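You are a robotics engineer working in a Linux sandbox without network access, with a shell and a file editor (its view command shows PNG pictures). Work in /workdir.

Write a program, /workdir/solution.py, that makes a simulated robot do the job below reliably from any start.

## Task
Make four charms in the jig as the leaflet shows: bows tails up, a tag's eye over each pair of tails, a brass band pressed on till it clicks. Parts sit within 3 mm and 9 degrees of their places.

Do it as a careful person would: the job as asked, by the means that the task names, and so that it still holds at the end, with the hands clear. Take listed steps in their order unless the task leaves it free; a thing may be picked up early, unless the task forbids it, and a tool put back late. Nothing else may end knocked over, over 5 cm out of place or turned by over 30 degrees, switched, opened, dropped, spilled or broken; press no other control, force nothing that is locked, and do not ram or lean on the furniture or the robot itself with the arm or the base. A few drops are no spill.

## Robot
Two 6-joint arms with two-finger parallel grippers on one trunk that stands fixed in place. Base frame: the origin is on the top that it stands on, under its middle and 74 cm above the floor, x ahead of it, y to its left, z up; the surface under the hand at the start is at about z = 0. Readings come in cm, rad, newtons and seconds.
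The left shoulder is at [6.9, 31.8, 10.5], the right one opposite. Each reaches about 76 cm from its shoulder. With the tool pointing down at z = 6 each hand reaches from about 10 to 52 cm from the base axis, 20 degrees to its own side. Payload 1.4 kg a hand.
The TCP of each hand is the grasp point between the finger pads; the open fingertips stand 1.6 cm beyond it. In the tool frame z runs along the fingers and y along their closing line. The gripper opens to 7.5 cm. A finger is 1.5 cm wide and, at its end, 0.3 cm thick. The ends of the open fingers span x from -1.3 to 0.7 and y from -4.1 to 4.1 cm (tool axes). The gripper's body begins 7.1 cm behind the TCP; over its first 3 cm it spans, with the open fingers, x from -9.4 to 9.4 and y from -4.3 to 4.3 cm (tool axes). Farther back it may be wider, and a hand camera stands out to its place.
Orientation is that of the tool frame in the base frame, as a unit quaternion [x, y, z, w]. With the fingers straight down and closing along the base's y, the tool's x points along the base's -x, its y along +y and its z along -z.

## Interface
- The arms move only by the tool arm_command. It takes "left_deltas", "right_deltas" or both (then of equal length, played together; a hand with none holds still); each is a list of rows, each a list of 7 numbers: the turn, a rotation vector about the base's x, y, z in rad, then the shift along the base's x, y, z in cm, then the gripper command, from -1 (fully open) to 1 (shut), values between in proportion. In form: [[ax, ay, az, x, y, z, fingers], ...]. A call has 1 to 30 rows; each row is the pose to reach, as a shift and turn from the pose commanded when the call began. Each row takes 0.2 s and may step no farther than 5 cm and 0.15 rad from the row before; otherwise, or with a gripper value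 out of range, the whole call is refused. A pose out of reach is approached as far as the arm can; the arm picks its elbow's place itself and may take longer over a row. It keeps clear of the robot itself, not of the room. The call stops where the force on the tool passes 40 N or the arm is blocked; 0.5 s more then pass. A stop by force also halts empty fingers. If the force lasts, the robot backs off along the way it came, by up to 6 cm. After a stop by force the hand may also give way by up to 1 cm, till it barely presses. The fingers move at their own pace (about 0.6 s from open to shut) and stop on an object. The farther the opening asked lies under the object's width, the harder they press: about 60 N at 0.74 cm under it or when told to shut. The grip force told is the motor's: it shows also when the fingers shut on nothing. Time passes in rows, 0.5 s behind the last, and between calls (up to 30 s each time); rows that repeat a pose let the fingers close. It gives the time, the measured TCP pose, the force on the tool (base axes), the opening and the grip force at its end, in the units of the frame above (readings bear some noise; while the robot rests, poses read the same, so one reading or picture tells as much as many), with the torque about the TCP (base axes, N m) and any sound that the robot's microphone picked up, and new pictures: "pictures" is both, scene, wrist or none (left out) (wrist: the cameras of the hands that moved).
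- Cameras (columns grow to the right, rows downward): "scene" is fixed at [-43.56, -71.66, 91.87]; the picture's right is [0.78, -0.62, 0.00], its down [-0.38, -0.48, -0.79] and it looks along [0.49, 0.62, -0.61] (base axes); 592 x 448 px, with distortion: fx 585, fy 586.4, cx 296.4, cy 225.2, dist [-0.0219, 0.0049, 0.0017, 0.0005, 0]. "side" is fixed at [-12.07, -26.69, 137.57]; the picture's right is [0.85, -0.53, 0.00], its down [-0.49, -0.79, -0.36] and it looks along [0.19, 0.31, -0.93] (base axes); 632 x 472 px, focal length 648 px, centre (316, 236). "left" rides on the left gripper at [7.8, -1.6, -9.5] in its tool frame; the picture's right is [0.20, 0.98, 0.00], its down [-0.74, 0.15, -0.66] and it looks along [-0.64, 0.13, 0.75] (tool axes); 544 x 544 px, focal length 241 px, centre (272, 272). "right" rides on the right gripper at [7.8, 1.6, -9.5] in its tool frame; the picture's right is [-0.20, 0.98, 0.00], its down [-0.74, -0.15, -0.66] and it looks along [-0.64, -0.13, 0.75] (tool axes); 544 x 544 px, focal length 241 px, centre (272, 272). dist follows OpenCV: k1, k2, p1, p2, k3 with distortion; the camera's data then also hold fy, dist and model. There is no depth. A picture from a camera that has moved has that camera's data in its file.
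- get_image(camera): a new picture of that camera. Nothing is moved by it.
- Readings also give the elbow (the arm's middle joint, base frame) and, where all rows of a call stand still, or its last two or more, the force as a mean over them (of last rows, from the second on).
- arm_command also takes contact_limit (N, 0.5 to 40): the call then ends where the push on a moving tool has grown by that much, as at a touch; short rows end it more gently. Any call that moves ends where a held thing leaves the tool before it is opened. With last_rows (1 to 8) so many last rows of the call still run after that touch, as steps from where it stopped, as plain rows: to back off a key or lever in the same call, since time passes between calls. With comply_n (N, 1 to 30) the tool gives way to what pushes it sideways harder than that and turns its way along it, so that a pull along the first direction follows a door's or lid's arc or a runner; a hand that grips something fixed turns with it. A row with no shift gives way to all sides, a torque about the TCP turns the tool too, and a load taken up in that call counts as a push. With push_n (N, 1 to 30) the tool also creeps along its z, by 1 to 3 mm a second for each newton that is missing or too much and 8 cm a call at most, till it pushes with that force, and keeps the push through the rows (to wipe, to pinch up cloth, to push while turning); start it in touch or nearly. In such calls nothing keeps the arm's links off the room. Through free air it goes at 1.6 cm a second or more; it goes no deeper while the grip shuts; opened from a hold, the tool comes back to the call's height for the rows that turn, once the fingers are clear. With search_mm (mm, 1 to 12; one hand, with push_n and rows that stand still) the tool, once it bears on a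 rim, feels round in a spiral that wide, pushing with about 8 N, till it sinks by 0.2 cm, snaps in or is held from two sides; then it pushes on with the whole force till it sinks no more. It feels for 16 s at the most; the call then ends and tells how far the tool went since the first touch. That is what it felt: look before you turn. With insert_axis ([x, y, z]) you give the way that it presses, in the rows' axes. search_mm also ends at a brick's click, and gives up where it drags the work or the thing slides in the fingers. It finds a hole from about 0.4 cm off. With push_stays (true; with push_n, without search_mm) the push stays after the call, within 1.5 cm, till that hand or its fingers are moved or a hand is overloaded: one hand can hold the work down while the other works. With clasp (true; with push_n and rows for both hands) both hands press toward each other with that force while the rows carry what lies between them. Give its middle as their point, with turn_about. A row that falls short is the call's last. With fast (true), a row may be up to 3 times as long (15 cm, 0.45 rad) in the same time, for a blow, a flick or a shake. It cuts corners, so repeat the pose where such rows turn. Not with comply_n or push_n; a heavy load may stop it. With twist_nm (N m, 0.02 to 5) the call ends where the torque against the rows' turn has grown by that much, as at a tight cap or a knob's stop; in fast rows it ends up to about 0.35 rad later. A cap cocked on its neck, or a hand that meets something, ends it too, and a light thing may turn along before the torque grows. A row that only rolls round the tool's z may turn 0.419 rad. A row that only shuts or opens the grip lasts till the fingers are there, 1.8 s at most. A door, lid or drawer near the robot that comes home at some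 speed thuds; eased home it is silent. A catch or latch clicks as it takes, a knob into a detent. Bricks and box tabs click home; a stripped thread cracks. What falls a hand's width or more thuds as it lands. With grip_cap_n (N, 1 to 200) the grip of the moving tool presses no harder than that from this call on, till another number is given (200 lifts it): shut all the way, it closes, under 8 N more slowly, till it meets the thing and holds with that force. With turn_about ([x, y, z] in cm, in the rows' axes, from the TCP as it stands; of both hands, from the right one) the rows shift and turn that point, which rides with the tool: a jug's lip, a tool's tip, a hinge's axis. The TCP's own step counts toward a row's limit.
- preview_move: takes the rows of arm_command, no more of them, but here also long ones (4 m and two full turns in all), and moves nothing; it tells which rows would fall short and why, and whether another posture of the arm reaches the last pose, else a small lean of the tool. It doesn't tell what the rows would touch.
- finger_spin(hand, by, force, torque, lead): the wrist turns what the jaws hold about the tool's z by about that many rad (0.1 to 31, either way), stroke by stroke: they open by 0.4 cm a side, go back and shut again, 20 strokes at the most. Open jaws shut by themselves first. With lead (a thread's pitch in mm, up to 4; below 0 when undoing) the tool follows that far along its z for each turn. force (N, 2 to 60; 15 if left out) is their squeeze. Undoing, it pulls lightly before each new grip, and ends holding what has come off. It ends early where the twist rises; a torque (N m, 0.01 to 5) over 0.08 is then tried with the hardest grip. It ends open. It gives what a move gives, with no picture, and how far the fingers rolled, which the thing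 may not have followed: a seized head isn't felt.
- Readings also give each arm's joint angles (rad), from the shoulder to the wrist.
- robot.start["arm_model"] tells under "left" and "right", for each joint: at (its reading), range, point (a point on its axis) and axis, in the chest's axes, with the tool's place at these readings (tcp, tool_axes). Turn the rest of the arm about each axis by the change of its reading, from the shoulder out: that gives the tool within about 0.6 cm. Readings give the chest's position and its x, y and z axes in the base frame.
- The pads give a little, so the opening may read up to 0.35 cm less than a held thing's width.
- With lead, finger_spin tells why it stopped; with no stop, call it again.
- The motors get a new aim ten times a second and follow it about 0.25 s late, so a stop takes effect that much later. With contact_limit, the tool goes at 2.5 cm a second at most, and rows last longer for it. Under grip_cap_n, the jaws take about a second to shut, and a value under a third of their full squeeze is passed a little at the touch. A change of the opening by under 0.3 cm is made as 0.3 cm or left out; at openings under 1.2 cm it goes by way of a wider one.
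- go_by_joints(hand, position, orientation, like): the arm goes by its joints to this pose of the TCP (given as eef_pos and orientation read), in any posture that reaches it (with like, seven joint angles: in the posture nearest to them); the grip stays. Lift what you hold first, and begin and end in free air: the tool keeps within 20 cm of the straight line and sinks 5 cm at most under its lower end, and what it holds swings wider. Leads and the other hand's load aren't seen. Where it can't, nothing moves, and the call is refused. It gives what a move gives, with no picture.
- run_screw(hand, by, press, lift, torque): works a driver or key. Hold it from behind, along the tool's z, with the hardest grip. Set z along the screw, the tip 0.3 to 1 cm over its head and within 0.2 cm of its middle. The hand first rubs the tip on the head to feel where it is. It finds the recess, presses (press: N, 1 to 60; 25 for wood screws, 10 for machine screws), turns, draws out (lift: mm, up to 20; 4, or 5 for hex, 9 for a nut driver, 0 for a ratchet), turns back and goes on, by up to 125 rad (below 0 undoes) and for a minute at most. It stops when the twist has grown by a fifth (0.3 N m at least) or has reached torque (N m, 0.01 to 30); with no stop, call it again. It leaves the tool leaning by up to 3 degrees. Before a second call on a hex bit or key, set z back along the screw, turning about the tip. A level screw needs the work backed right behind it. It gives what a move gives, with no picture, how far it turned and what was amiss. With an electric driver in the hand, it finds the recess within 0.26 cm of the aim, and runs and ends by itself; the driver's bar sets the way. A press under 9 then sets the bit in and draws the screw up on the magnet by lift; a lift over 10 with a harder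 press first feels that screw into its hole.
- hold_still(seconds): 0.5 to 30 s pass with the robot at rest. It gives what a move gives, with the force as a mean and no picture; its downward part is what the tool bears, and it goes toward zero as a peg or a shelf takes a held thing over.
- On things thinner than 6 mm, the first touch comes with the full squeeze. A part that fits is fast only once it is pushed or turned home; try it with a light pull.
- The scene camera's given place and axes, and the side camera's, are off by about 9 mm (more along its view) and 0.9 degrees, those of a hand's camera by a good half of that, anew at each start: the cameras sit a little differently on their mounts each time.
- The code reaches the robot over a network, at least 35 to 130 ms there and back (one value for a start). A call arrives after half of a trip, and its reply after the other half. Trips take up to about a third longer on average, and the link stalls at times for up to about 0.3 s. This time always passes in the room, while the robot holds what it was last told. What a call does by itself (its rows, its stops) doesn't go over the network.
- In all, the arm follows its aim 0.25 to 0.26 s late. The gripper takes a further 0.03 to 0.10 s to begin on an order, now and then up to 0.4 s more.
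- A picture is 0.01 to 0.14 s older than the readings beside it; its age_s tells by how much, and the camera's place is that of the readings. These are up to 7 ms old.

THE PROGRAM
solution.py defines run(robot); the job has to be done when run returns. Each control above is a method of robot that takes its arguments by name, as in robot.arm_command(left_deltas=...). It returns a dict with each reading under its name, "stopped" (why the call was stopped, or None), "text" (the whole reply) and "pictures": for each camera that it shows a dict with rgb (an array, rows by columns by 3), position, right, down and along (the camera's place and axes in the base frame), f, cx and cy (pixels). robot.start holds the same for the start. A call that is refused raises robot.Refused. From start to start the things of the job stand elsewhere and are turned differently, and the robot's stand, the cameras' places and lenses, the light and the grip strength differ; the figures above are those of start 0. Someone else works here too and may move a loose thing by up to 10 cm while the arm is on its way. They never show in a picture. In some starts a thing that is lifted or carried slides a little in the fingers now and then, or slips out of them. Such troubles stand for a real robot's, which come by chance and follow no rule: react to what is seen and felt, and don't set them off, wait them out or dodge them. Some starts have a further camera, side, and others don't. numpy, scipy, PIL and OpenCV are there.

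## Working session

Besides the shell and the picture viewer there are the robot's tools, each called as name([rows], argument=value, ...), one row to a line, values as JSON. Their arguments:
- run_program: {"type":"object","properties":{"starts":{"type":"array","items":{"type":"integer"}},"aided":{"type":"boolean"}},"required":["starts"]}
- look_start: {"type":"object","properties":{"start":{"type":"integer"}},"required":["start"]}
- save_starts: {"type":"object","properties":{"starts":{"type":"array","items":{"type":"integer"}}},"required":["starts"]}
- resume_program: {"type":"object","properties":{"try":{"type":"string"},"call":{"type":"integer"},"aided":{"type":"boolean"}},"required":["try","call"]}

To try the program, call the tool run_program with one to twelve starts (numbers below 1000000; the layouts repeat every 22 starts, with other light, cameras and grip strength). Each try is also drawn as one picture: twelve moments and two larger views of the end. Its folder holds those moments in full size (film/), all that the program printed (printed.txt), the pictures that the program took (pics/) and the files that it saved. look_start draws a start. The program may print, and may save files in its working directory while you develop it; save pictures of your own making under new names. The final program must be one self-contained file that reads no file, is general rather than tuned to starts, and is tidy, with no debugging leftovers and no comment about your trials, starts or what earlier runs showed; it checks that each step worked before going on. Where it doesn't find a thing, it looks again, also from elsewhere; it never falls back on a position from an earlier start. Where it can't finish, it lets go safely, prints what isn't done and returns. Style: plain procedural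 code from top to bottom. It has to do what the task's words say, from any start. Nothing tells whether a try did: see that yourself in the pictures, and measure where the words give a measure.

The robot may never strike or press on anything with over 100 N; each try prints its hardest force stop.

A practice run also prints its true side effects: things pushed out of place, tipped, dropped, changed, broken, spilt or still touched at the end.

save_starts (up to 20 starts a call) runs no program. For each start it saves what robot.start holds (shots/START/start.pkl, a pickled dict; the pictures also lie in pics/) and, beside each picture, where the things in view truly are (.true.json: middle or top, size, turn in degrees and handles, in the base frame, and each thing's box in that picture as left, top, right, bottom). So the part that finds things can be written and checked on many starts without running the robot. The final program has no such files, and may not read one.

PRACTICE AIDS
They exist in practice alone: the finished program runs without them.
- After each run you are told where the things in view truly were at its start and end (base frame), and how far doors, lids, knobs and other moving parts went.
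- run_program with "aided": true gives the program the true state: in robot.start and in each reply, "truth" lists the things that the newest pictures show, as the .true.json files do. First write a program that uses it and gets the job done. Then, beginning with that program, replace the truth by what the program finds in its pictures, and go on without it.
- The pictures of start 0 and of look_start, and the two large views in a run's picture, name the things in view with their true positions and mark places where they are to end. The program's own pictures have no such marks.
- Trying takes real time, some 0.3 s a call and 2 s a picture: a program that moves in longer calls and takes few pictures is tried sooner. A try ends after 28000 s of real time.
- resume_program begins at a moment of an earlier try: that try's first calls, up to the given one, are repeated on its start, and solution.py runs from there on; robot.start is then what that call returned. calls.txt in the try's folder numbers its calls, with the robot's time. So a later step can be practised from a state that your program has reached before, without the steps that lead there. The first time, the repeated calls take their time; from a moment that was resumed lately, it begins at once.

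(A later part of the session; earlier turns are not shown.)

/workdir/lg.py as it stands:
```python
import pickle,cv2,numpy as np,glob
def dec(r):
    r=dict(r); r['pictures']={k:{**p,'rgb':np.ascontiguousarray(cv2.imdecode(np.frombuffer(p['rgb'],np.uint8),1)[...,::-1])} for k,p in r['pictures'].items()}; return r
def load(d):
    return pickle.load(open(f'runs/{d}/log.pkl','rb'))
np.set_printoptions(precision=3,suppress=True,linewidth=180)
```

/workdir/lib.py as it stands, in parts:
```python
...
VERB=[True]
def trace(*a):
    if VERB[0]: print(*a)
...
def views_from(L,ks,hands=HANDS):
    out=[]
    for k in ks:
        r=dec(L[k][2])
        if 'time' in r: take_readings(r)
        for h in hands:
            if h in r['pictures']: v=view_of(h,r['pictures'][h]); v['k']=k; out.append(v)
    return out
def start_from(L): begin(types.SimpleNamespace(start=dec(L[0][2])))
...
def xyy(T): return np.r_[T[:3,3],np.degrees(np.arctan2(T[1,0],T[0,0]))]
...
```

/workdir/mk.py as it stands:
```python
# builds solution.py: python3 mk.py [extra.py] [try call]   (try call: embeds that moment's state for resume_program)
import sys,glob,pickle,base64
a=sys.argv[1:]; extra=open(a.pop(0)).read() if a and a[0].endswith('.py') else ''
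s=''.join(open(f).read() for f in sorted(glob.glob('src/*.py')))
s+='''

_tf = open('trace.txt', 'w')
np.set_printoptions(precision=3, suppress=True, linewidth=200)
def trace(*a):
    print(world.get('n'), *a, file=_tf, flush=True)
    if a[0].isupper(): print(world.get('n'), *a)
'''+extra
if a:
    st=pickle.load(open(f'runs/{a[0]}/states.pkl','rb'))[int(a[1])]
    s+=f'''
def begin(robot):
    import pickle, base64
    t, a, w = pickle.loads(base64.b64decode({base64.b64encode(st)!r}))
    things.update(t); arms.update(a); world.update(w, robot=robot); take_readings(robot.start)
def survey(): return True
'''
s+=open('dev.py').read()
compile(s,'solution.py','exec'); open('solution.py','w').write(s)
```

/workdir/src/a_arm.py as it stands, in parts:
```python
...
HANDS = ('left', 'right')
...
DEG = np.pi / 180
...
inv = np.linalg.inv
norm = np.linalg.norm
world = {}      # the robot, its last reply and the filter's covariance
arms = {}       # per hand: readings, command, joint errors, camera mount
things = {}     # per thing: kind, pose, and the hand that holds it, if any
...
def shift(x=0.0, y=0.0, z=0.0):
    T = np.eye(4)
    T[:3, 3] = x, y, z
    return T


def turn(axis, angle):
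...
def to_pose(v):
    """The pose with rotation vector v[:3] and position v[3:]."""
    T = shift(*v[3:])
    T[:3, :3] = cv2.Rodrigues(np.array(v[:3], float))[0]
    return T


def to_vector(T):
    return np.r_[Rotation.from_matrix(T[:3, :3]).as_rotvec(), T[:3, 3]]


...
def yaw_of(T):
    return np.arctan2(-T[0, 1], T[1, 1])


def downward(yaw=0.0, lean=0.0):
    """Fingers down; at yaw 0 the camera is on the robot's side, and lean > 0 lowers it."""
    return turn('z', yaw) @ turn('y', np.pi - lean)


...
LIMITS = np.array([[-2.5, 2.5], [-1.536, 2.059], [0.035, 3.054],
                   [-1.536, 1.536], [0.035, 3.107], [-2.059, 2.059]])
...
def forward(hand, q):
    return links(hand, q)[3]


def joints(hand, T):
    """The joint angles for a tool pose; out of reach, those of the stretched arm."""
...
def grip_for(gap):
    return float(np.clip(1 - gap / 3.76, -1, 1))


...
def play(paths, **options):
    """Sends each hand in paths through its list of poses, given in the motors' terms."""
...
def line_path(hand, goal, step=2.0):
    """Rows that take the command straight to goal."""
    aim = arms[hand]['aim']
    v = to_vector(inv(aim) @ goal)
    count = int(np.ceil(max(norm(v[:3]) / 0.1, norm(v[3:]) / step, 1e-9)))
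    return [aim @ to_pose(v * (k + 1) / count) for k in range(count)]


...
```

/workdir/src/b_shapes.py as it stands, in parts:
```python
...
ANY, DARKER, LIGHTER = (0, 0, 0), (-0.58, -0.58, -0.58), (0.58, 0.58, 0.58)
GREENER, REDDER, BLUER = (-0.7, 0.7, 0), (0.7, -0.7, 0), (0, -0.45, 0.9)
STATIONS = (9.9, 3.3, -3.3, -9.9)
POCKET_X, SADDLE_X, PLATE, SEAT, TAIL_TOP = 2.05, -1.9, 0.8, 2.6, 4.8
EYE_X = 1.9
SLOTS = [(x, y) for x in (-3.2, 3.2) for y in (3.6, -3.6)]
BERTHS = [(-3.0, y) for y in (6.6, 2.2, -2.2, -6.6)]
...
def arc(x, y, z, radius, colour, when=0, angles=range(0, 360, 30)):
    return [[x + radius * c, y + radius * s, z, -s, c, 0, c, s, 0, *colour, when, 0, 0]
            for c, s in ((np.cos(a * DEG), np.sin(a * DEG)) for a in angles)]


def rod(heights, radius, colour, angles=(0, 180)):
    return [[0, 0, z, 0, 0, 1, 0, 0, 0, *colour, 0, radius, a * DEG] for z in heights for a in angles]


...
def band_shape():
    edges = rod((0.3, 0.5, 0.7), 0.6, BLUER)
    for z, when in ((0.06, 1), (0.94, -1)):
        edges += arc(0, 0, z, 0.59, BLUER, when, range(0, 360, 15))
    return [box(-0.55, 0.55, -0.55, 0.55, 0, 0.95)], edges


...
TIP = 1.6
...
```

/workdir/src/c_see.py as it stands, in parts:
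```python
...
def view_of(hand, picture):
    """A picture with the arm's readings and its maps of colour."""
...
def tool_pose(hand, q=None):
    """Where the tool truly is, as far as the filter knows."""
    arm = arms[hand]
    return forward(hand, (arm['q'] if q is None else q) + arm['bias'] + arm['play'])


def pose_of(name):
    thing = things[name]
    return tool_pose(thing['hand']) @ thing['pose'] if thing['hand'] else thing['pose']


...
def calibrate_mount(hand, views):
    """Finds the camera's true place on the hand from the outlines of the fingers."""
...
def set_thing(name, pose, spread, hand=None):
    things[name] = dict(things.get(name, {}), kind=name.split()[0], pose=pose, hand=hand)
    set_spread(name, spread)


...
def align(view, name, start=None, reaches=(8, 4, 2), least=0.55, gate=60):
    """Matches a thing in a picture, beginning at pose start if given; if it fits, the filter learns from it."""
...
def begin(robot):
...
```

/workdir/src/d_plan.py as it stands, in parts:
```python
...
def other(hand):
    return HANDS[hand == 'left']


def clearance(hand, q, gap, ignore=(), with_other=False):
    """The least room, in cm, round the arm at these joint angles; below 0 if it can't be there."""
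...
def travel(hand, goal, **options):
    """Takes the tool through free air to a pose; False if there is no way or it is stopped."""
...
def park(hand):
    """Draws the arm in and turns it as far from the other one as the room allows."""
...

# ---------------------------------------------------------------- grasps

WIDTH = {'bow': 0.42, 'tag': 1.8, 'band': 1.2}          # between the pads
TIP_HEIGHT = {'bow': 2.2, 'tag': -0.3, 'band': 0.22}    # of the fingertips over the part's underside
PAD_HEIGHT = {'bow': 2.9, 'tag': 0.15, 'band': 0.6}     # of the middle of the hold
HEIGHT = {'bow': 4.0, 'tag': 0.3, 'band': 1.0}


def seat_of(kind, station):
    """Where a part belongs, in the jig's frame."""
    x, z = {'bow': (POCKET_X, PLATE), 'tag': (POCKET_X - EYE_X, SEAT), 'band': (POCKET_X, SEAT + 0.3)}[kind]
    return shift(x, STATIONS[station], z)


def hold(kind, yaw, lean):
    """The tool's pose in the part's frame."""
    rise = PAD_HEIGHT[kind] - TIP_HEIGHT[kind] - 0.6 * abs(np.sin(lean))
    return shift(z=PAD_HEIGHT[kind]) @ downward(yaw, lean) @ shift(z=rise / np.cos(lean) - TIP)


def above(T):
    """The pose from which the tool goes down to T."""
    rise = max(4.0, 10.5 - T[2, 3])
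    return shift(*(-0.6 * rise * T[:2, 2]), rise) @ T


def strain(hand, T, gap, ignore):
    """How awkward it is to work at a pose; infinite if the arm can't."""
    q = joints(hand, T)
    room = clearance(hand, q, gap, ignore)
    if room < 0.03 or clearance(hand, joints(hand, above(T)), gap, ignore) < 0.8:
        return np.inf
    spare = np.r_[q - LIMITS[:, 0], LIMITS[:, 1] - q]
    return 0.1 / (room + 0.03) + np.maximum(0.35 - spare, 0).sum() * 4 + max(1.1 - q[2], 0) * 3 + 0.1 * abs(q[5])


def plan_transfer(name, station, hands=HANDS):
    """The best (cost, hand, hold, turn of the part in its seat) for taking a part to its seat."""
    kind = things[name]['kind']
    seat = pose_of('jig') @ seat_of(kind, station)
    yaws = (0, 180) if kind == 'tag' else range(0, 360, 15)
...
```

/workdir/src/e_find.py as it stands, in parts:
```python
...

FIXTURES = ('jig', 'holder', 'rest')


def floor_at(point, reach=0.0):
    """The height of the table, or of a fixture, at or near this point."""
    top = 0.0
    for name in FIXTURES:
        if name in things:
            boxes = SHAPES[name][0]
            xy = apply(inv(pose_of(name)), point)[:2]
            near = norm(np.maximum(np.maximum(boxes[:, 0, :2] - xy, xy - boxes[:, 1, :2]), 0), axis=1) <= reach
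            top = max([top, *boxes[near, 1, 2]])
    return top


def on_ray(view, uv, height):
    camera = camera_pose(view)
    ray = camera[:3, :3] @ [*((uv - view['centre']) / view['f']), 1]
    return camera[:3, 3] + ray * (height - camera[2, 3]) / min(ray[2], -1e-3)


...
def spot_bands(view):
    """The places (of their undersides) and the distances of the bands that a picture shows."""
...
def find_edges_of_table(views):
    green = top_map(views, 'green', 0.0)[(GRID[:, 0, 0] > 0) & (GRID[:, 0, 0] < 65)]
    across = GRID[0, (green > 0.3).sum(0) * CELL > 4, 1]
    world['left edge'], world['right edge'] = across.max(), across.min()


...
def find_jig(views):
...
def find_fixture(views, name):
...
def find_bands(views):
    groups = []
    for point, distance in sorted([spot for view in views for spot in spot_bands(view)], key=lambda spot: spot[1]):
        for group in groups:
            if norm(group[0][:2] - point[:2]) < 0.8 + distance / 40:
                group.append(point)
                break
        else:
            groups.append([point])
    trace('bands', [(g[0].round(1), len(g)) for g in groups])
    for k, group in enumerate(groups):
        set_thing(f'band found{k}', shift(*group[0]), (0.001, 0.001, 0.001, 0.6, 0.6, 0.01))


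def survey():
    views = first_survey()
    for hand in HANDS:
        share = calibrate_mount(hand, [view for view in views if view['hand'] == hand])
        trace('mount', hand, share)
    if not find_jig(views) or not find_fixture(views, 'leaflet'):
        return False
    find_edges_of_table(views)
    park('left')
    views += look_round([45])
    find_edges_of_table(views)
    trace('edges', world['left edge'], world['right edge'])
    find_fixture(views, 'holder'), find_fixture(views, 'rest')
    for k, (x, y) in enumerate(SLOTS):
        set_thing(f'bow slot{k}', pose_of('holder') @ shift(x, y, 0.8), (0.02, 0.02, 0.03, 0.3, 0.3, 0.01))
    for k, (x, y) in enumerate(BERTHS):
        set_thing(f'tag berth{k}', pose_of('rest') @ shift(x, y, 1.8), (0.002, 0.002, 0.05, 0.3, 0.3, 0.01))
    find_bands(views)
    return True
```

View /workdir/v/a.png

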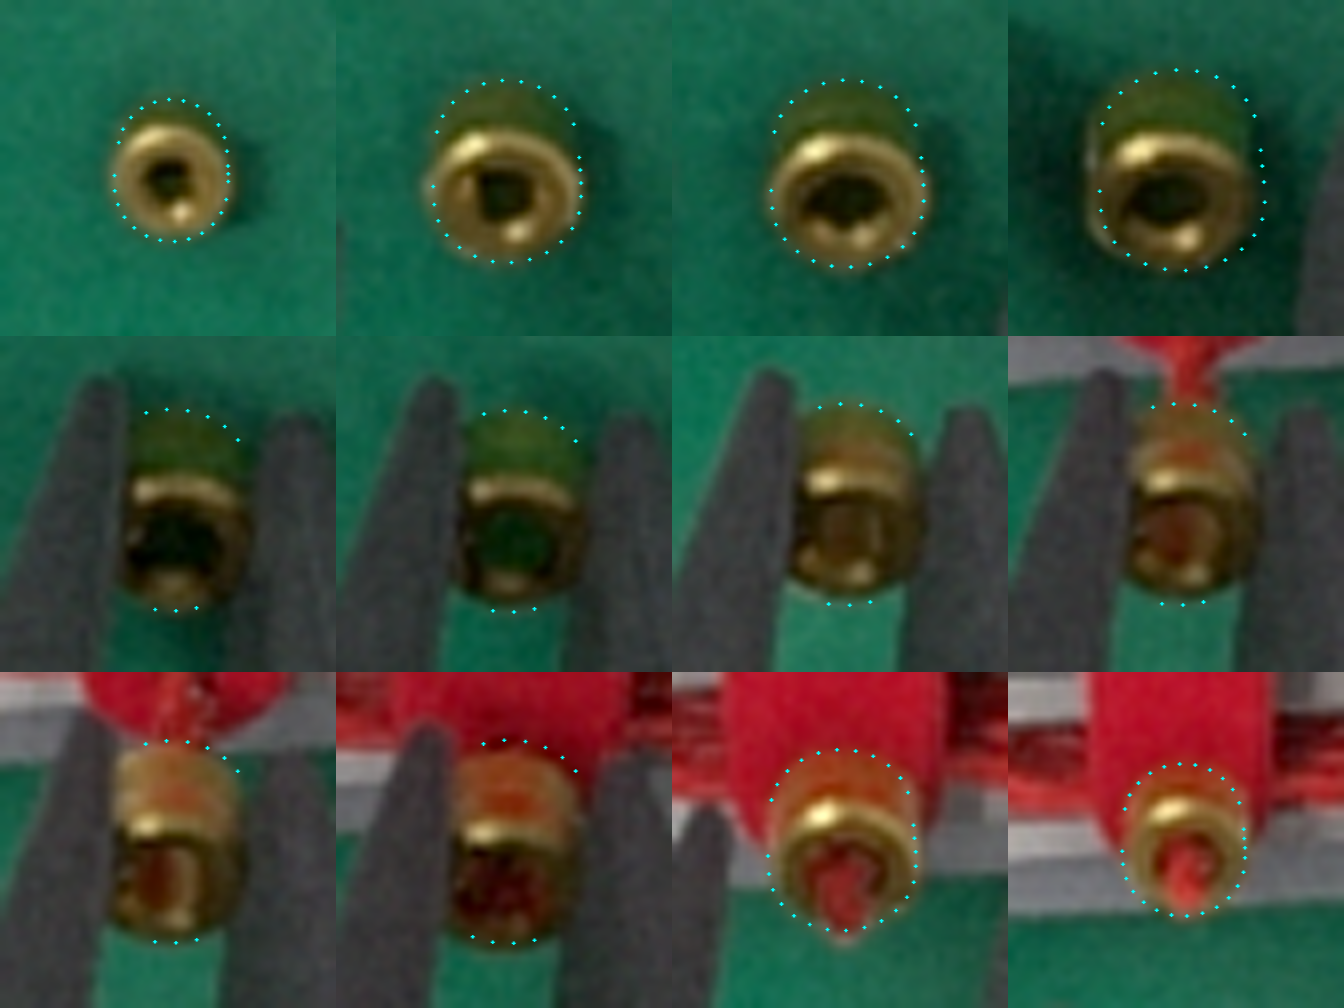

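```bash
cd /workdir && python3 - <<'E'
s=open('src/b_shapes.py').read()
s=s.replace("""    edges = rod((0.3, 0.5, 0.7), 0.6, BLUER)
    for z, when in ((0.06, 1), (0.94, -1)):
        edges += arc(0, 0, z, 0.59, BLUER, when, range(0, 360, 15))
""","""    edges = arc(0, 0, 0.92, 0.59, BLUER, 0, range(0, 360, 15)) + arc(0, 0, 0.06, 0.59, BLUER, 1, range(0, 360, 30))
    edges += arc(0, 0, 0.9, 0.27, LIGHTER)
""")
s=s.replace("(0, -0.45, 0.9)","(-0.4, -0.2, 0.9)")
s=s.replace("SLOTS = [","FIXTURES = ('jig', 'holder', 'rest')\nSLOTS = [")
open('src/b_shapes.py','w').write(s)

s=open('src/d_plan.py').read()
s=s[:s.index('# ---------------------------------------------------------------- grasps')]
s+='''# ---------------------------------------------------------------- grasps

TIP_HEIGHT = {'bow': 2.15, 'tag': -0.3, 'band': 0.25}   # of the fingertips over the part's underside
PAD_HEIGHT = {'bow': 2.9, 'tag': 0.15, 'band': 0.6}     # of the middle of the hold


def seat_of(kind, station):
    """Where a part belongs."""
    x, z = {'bow': (POCKET_X, PLATE), 'tag': (POCKET_X - EYE_X, SEAT), 'band': (POCKET_X, SEAT + 0.3)}[kind]
    return pose_of('jig') @ shift(x, STATIONS[station], z)


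def hold(kind, yaw, lean):
    """The tool's pose in the part's frame."""
    rise = PAD_HEIGHT[kind] - TIP_HEIGHT[kind] - 0.6 * abs(np.sin(lean))
    return shift(z=PAD_HEIGHT[kind]) @ downward(yaw, lean) @ shift(z=rise / np.cos(lean) - TIP)


def holds_for(kind):
    """The (cost, hold, width between the pads) of the ways to hold an upright part."""
    ways = {'bow': [(yaw, 0.3 if yaw % 180 else 0, 0.4) for yaw in range(0, 360, 15)],
            'tag': [(0, 0, 1.8), (180, 0, 1.8), (90, 2.5, 5.2), (270, 2.5, 5.2)],
            'band': [(yaw, 0, 1.2) for yaw in range(0, 360, 15)]}[kind]
    return [(cost + 3 * abs(lean), hold(kind, yaw * DEG, lean), width)
            for yaw, cost, width in ways for lean in np.arange(-40, 41, 10) * DEG]


def spins_for(kind):
    """The turns that leave a part looking the same."""
    return [turn('z', yaw * DEG) for yaw in range(0, 360, {'bow': 180, 'tag': 360, 'band': 15}[kind])]


def above(T):
    """The pose from which the tool goes down to T."""
    rise = max(4.0, 10.5 - T[2, 3])
    return shift(*(-0.6 * rise * T[:2, 2]), rise) @ T


def strain(hand, T, gap, ignore):
    """How awkward it is to work at a pose; infinite if the arm can't."""
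    q = joints(hand, T)
    room = clearance(hand, q, gap, ignore)
    if room < 0.03 or clearance(hand, joints(hand, above(T)), gap, ignore) < 0.3:
        return np.inf
    spare = np.r_[q - LIMITS[:, 0], LIMITS[:, 1] - q]
    return 0.1 / (room + 0.03) + np.maximum(0.35 - spare, 0).sum() * 4 + max(1.1 - q[2], 0) * 3 + 0.1 * abs(q[5])


def plan_transfer(source, holds, targets, ignore):
    """The easiest way to take a part from its pose to one of the targets, or None."""
    best, least, known = None, np.inf, {}
    for cost, G, width in sorted(holds, key=lambda way: way[0]):
        for hand in HANDS if cost < least else ():
            taking = cost + strain(hand, source @ G, width + 1.0, ignore[:1])
            for target in targets if taking < least else ():
                T = target @ G
                key = (hand, width, *T[:3].round(2).flat)
                if key not in known:
                    known[key] = strain(hand, T, width + 0.8, ignore) + 0.4 * (1 + T[0, 0])
                if taking + known[key] < least:
                    least = taking + known[key]
                    best = dict(cost=least, hand=hand, hold=G, width=width, target=target)
    return best
'''
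open('src/d_plan.py','w').write(s)

s=open('src/e_find.py').read()
s=s.replace("FIXTURES = ('jig', 'holder', 'rest')\n\n\n","")
s=s.replace("""    for k, (x, y) in enumerate(SLOTS):
        set_thing(f'bow slot{k}', pose_of('holder') @ shift(x, y, 0.8), (0.02, 0.02, 0.03, 0.3, 0.3, 0.01))
    for k, (x, y) in enumerate(BERTHS):
        set_thing(f'tag berth{k}', pose_of('rest') @ shift(x, y, 1.8), (0.002, 0.002, 0.05, 0.3, 0.3, 0.01))
""","""    for kind, fixture, places, z in (('bow', 'holder', SLOTS, 0.8), ('tag', 'rest', BERTHS, 1.8)):
        for x, y in places:
            name = add_part(kind, pose_of(fixture) @ shift(x, y, z))
            things[name]['home'] = (fixture, shift(x, y, z))
""")
s=s.replace("""    for k, group in enumerate(groups):
        set_thing(f'band found{k}', shift(*group[0]), (0.001, 0.001, 0.001, 0.6, 0.6, 0.01))
""","""    for group in groups:
        things[add_part('band', shift(*group[0]))]['doubt'] = 3 / len(group) ** 2
""")
s=s.replace("def on_ray(","""def add_part(kind, pose):
    world['count'] = world.get('count', 0) + 1
    name = f"{kind} {world['count']}"
    set_thing(name, pose, LOOSE[kind])
    return name


def on_ray(""",1)
s=s.replace("def floor_at(","""LOOSE = {'bow': (0.01, 0.01, 0.02, 0.25, 0.25, 0.01), 'tag': (0.002, 0.002, 0.05, 0.3, 0.3, 0.01),
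         'band': (0.001, 0.001, 0.001, 0.3, 0.3, 0.01)}


def floor_at(""",1)
open('src/e_find.py','w').write(s)
E
cat > src/f_job.py <<'E'


# ---------------------------------------------------------------- fine moves

def look(hand, names=()):
    """Learns from the hand's newest picture; gives the view and those of the named things that it shows."""
    view = view_of(hand, world['reply']['pictures'][hand])
    near = [name for name in FIXTURES if norm(pose_of(name)[:2, 3] - tool_pose(hand)[:2, 3]) < 30]
    seen = [name for name in near if align(view, name)]
    return view, seen + [name for name in names if align(view, name, None, (6, 3, 2))]


def move(hand, goal, step=2.0, **options):
    """Goes straight to a pose nearby, making up for the joints' known errors."""
    q = joints(hand, arms[hand]['aim']) + joints(hand, goal) - joints(hand, tool_pose(hand))
    return play({hand: line_path(hand, forward(hand, q), step)}, **options)


def servo(hand, goal_of, names, tolerance, tries):
    """Moves and looks until the tool is at a goal that the pictures refine; False if a thing is lost from view."""
    for _ in range(tries):
        move(hand, goal_of(), pictures='wrist')
        seen = look(hand, names)[1]
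        miss = (goal_of() @ shift(z=TIP) - tool_pose(hand) @ shift(z=TIP))[:3, 3]
        trace('miss', miss, arms[hand]['force'], seen, world['reply']['stopped'])
        if norm(miss[:2]) < tolerance and abs(miss[2]) < 1.5 * tolerance:
            break
    return True


def set_fingers(hand, gap, **options):
    arms[hand]['grip'] = grip_for(gap)
    play({hand: [arms[hand]['aim']] * 2}, pictures='wrist', **options)


def rise(hand):
    move(hand, shift(z=2.2) @ tool_pose(hand), 0.8)
    move(hand, above(shift(z=-2.2) @ tool_pose(hand)), pictures='wrist')


# ---------------------------------------------------------------- the job

SQUEEZE = {'bow': 15, 'tag': 30, 'band': 200}
ENTRY = {'bow': 0.9, 'tag': 2.2, 'band': 1.9}       # height over its seat at which a part meets the jig or the tails
ORDER = [(kind, 0) for kind in ('bow', 'tag', 'band')] + [(kind, k) for kind in ('bow', 'tag', 'band') for k in (1, 2, 3)]


def parts_at(station):
    return [name for name in things if things[name].get('station') == station]


def find_again(hand, name):
    view, seen = look(hand)
    thing = things[name]
    if 'home' in thing:
        fixture, place = thing['home']
        if fixture not in seen:
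            trace('MOVED', fixture)
            if not find_fixture([view], fixture):
                return False
        set_thing(name, pose_of(fixture) @ place, LOOSE[thing['kind']])
    else:
        spots = [point for point, _ in spot_bands(view) if norm(point - thing['pose'][:3, 3]) < 2.5]
        if not spots:
            trace('GONE', name)
            del things[name]
            for point, distance in spot_bands(view):
                if distance < 35 and all(norm(point[:2] - t['pose'][:2, 3]) > 3 for t in things.values() if t['kind'] in LOOSE):
                    add_part('band', shift(*point))
            return False
        set_thing(name, shift(*min(spots, key=lambda point: norm(point - thing['pose'][:3, 3]))), LOOSE['band'])
    return align(view, name, None, (6, 3, 2), 0.45)


def pick(name, plan):
    hand, G, kind = plan['hand'], plan['hold'], things[name]['kind']
    arm = arms[hand]
    park(other(hand))
    arm['grip'] = grip_for(plan['width'] + 1.0)
    if not travel(hand, above(pose_of(name) @ G), pictures='wrist') or not find_again(hand, name):
        return False
    servo(hand, lambda: shift(z=4.0) @ pose_of(name) @ G, [name], 0.5, 1)
    servo(hand, lambda: shift(z=1.8) @ pose_of(name) @ G, [name], 0.2, 3)
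    servo(hand, lambda: pose_of(name) @ G, [name], 0.1, 4)
    off = to_vector(inv(tool_pose(hand)) @ pose_of(name) @ G)
    set_fingers(hand, 0, grip_cap_n=SQUEEZE[kind])
    trace('closed', name, arm['gap'], off)
    if not plan['width'] - 0.3 < arm['gap'] < plan['width'] + 0.2:
        trace('MISSED', name, arm['gap'])
        set_fingers(hand, plan['width'] + 1.0)
        rise(hand)
        return False
    look(hand)
    things[name].pop('home', None)
    things[name]['gripped'] = to_pose(off * [0, 1, 0, 1, 0, 1]) @ inv(G)
    set_thing(name, things[name]['gripped'], (0.01, 0.01, 0.01, 0.1, 0.1, 0.1), hand)
    rise(hand)
    return holding(hand, plan)


def holding(hand, plan):
    return arms[hand]['gap'] > plan['width'] - 0.3


def track(hand, name):
    view, _ = look(hand)
    if things[name]['kind'] == 'tag':
        set_thing(name, things[name]['gripped'], (0.01, 0.02, 0.01, 0.1, 0.05, 0.05), hand)
        align(view, name)


def insert(name, plan, station):
    hand, kind = plan['hand'], things[name]['kind']
    spin = turn('z', yaw_of(inv(seat_of(kind, station)) @ plan['target']))

    def goal(z, aside=(0, 0)):
        return shift(*aside, z) @ seat_of(kind, station) @ spin @ inv(things[name]['pose'])

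    if not travel(hand, above(goal(0)), pictures='wrist') or not holding(hand, plan):
        return False
    track(hand, name)
    for aside in ((0, 0), (0.15, 0), (-0.15, 0), (0, 0.15), (0, -0.15)):
        servo(hand, lambda: goal(ENTRY[kind] + 1.2, aside), [], 0.25, 2)
        track(hand, name)
        servo(hand, lambda: goal(ENTRY[kind] + 0.25, aside), [], 0.07, 6)
        if not holding(hand, plan):
            return False
        for z in {'bow': (0.6, 0.3, 0), 'tag': (1.9, 1.4, 0.7, 0), 'band': (1.6, 1.1, 0.3)}[kind]:
            move(hand, goal(z, aside if z > ENTRY[kind] - 0.5 else (0, 0)), 0.4, pictures='wrist')
            look(hand)
            short = (tool_pose(hand) - goal(z))[:3, 3]
            trace('down', name, z, short, arms[hand]['force'])
            if short[2] > 0.55:
                trace('BLOCKED', name, z, short)
                move(hand, shift(z=1.5) @ tool_pose(hand), 0.8, pictures='wrist')
                break
        else:
            return True
    return False


def press(hand):
    """Pushes the band down, a little harder each time, until it clicks."""
    arm = arms[hand]
    for _ in range(14):
        reply = play({hand: line_path(hand, shift(z=-0.5) @ arm['aim'], 0.25)})
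        trace('press', arm['force'], arm['read'][:3, 3], reply.get('heard'), reply['stopped'])
        if reply.get('heard') or reply['stopped']:
            break
    trace('PRESSED', arm['force'][2], reply.get('heard'), reply['stopped'])
    play({hand: line_path(hand, shift(z=-0.3) @ arm['read'], 1.0)}, pictures='wrist')
    return 'snap' in str(reply.get('heard'))


def fit_part(kind, station):
    for _ in range(5):
        targets = [seat_of(kind, station) @ spin for spin in spins_for(kind)]
        loose = [name for name in things if things[name]['kind'] == kind and 'station' not in things[name]]
        plans = {name: plan_transfer(pose_of(name), holds_for(kind), targets, [name, *parts_at(station)]) for name in loose}
        plans = {name: plan for name, plan in plans.items() if plan}
        if not plans:
            trace('NOPLAN', kind, station, loose)
            return False
        name = min(plans, key=lambda n: plans[n]['cost'] + things[n].get('doubt', 0))
        plan = plans[name]
        hand = plan['hand']
        trace('plan', name, station, hand, plan['cost'], plan['hold'][:3, 2], plan['width'])
        if pick(name, plan) and insert(name, plan, station) and (kind != 'band' or press(hand)):
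            set_fingers(hand, plan['width'] + 0.9)
            set_thing(name, pose_of(name), (0.02, 0.02, 0.03, 0.15, 0.15, 0.05))
            set_thing(name, plan['target'] @ inv(targets[0]) @ seat_of(kind, station) if False else seat_of(kind, station), (0.02, 0.02, 0.03, 0.15, 0.15, 0.02))
            things[name]['station'] = station
            look(hand, [name])
            rise(hand)
            ok = name in look(hand, [name])[1]
            trace('result', name, ok, to_vector(inv(seat_of(kind, station)) @ pose_of(name)))
            return True
        if name in things and things[name]['hand']:
            trace('LOST', name, arms[hand]['gap'], world['reply']['stopped'])
            spot = tool_pose(hand)
            set_fingers(hand, plan['width'] + 1.0)
            del things[name]
            move(hand, shift(z=14 - spot[2, 3]) @ spot, pictures='both')
    return False


def run(robot):
    begin(robot)
    if not survey():
        print('Not done: the jig, the leaflet or the parts were not found.')
        return
    failed = set()
    for kind, station in ORDER:
        if station not in failed and not fit_part(kind, station):
            failed.add(station)
            print(f'Not done: charm {station + 1} has no {kind}.')
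    play({hand: [arms[hand]['aim']] for hand in HANDS}, pictures='both')
E
sed -i "s/plan\['target'\] @ inv(targets\[0\]) @ seat_of(kind, station) if False else //" src/f_job.py
cat > t3.py <<'E'
from lib import *
import sys,time
VERB[0]=False
for s in eval(sys.argv[1]):
    L=load(f'007_start{s}'); start_from(L)
    V=views_from(L,range(2,10))
    sh=[calibrate_mount(h,[v for v in V if v['hand']==h]) for h in HANDS]
    W=[v for v in V if (v['hand']=='left')==(v['k']<6)]
    find_jig(W); find_fixture(V,'leaflet'); find_edges_of_table(V); find_fixture(V,'holder'); find_fixture(V,'rest'); find_bands(V)
    for x, y in SLOTS: add_part('bow', pose_of('holder') @ shift(x, y, 0.8))
    for x, y in BERTHS: add_part('tag', pose_of('rest') @ shift(x, y, 1.8))
    print(s,xyy(pose_of('jig')))
    for kind in ('bow','tag','band'):
        t0=time.time(); out=[]
        for st in (0,3):
            o=[plan_transfer(pose_of(n),holds_for(kind),[seat_of(kind,st)@sp for sp in spins_for(kind)],[n]) for n in things if things[n]['kind']==kind]
            out.append(' '.join('%.1f%s%d%s'%(p['cost'],p['hand'][0],np.degrees(np.arcsin(-p['hold'][2,0])).round(),'E'*(p['width']>5)) if p else '-' for p in o))
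        print('   ',kind,' | '.join(out),'%.1fs'%(time.time()-t0))
E
python3 t3.py "range(12)"
```

```text
0 [24.551 14.766 -0.003 -0.509]
    bow 0.7l0 0.5l0 0.2l0 0.2l0 | 0.7l0 0.6l0 0.2l0 0.2l0 0.2s
    tag 0.4l0 0.4l0 1.2l10 1.0l10 | 0.5l0 0.5l0 0.6r0 0.6r0 0.1s
    band 0.5l0 1.1l10 0.5l0 0.5l0 0.4l0 | 0.5r0 0.5r0 0.6l0 0.5l0 0.5l0 0.9s
1 [24.397 15.086 -0.003 -0.115]
    bow 0.2l0 0.7l0 0.2l0 0.3l0 | 0.3l0 0.7l0 0.3l0 0.3l0 0.1s
    tag 0.5l0 4.4l20E 4.9l20E 5.3l30E | 0.5r0 0.5r0 0.5r0 0.4r0 0.2s
    band 1.6l-20 0.4l0 0.5l0 1.6l20 0.4l0 1.4l20 | 1.6l-20 0.5l0 0.5l0 0.6r0 0.5l0 0.6r0 1.3s
2 [20.014 25.067 -0.002 -1.152]
    bow 0.5l0 0.5l0 0.8l0 0.6l0 | 0.3l0 0.2l0 0.7l0 0.3l0 0.3s
    tag 2.4l-10 3.5l0E 3.5l0E 4.6l10E | 0.5l0 0.5l0 0.5l0 0.5l0 0.2s
    band 0.7l0 0.5l0 0.5l0 0.5l0 | 0.7l0 0.4l0 0.4l0 0.4l0 0.5s
3 [ 24.861 -14.573  -0.004  -0.523]
    bow 0.3r0 1.1r0 0.4r0 0.3r0 | 0.3r0 0.9r0 0.3r0 0.3r0 0.4s
    tag - 0.5r0 0.5r0 0.5r0 | 3.5r0E 0.4r0 0.4r0 0.4r0 0.1s
    band 0.4r0 0.5r0 0.5r0 0.5r0 | 0.4r0 0.5r0 0.4r0 0.4r0 0.5s
4 [ 24.335 -15.014  -0.003   0.373]
    bow 0.4l0 0.4l0 0.4l0 0.4l0 | 2.3r30 1.1r10 2.5r30 1.7r20 0.9s
    tag 0.4r0 0.5r0 0.5r0 0.5r0 | 0.4r0 0.4r0 0.4r0 0.4r0 0.0s
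    band 0.4l0 0.5r0 0.5r0 0.5r0 - - 0.4r0 2.3r30 | 2.7l40 0.4r0 0.4r0 0.4r0 - - 0.4r0 2.3r30 1.3s
5 [24.633  5.144 -0.004 -0.767]
    bow 0.2l0 0.2l0 0.2l0 0.2l0 | 0.3l0 0.4l0 0.3l0 0.4l0 0.1s
    tag 2.1l30 2.3r30 5.8l40E - | 0.5r0 0.5r0 0.5r0 4.3r-10E 0.1s
    band 1.6r20 0.4l0 0.9l10 1.6r20 | 0.5r0 0.5l0 0.5r0 1.0r10 0.8s
6 [ 24.86  -15.184  -0.004  -0.322]
    bow 0.5l0 0.4r0 0.5l0 0.5l0 | 1.3r20 0.4r0 1.8r20 0.8r10 0.6s
    tag 3.5r0E 0.5r0 0.5r0 0.5r0 | 3.5r0E 0.4r0 0.4r0 0.4r0 0.1s
    band 0.5r0 0.5r0 0.5r0 0.5r0 | 0.4r0 0.4r0 0.4r0 0.4r0 0.4s
7 [24.683 -5.619 -0.004 -1.764]
    bow 0.3l0 0.6l0 0.3l0 0.2l0 | 2.0l20 1.9l20 1.9l20 1.9l20 0.7s
    tag 0.5r0 0.4r0 3.5r0E 0.5r0 | 0.4r0 0.4r0 0.9r-10 0.4r0 0.0s
    band 0.5r0 0.5r0 1.7l-20 0.5r0 | 0.4r0 0.4r0 1.8r-20 0.4r0 0.7s
8 [24.655 15.068 -0.003 -0.218]
    bow 0.3l0 0.3l0 0.3l0 0.2l0 | 0.3l0 0.3l0 0.3l0 0.3l0 0.1s
    tag 0.5l0 0.5l0 3.9l10E 5.0l30E | 0.5l0 0.5r0 0.5r0 0.5r0 0.1s
    band 2.4l30 0.4l0 0.5l0 0.5l0 0.4l0 | 0.6r0 0.5l0 0.6r0 0.5l0 0.5l0 1.0s
9 [19.621 14.9   -0.003 -0.745]
    bow 0.2l0 0.2l0 0.2l0 0.2l0 | 0.3l0 0.2l0 0.3l0 0.2l0 0.1s
    tag 1.0l-10 3.9l10E 4.5l20E - | 0.5r0 0.5r0 0.5r0 0.5r0 0.2s
    band 0.4l0 1.1l-10 0.4l0 2.7r40 | 0.5l0 0.6r0 0.5l0 0.6r0 0.7s
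10 [14.858 25.046 -0.001 -0.744]
    bow 0.8l0 0.8l0 0.8l0 0.8l0 | 0.3l0 0.3l0 0.3l0 0.3l0 0.3s
    tag - - - - | 1.7l-20 1.7l-20 0.5l0 0.6l0 0.3s
    band 2.8l-20 2.9l-30 0.6l0 0.6l0 | 1.2r-10 1.2r-10 0.5l0 0.5l0 1.4s
11 [ 24.41  -15.346  -0.004  -0.396]
    bow 0.4r0 0.3r0 0.5l0 0.3r0 | 0.4r0 0.3r0 0.8r10 0.3r0 0.3s
    tag 0.4r0 0.5r0 0.5r0 0.5r0 | 0.4r0 0.4r0 0.4r0 0.4r0 0.0s
    band 0.5r0 0.5r0 0.5r0 0.5r0 0.6r0 | 0.5r0 0.5r0 0.5r0 0.5r0 0.5r0 0.7s
```

```bash
cd /workdir && python3 mk.py
```

```text
(no output)
```

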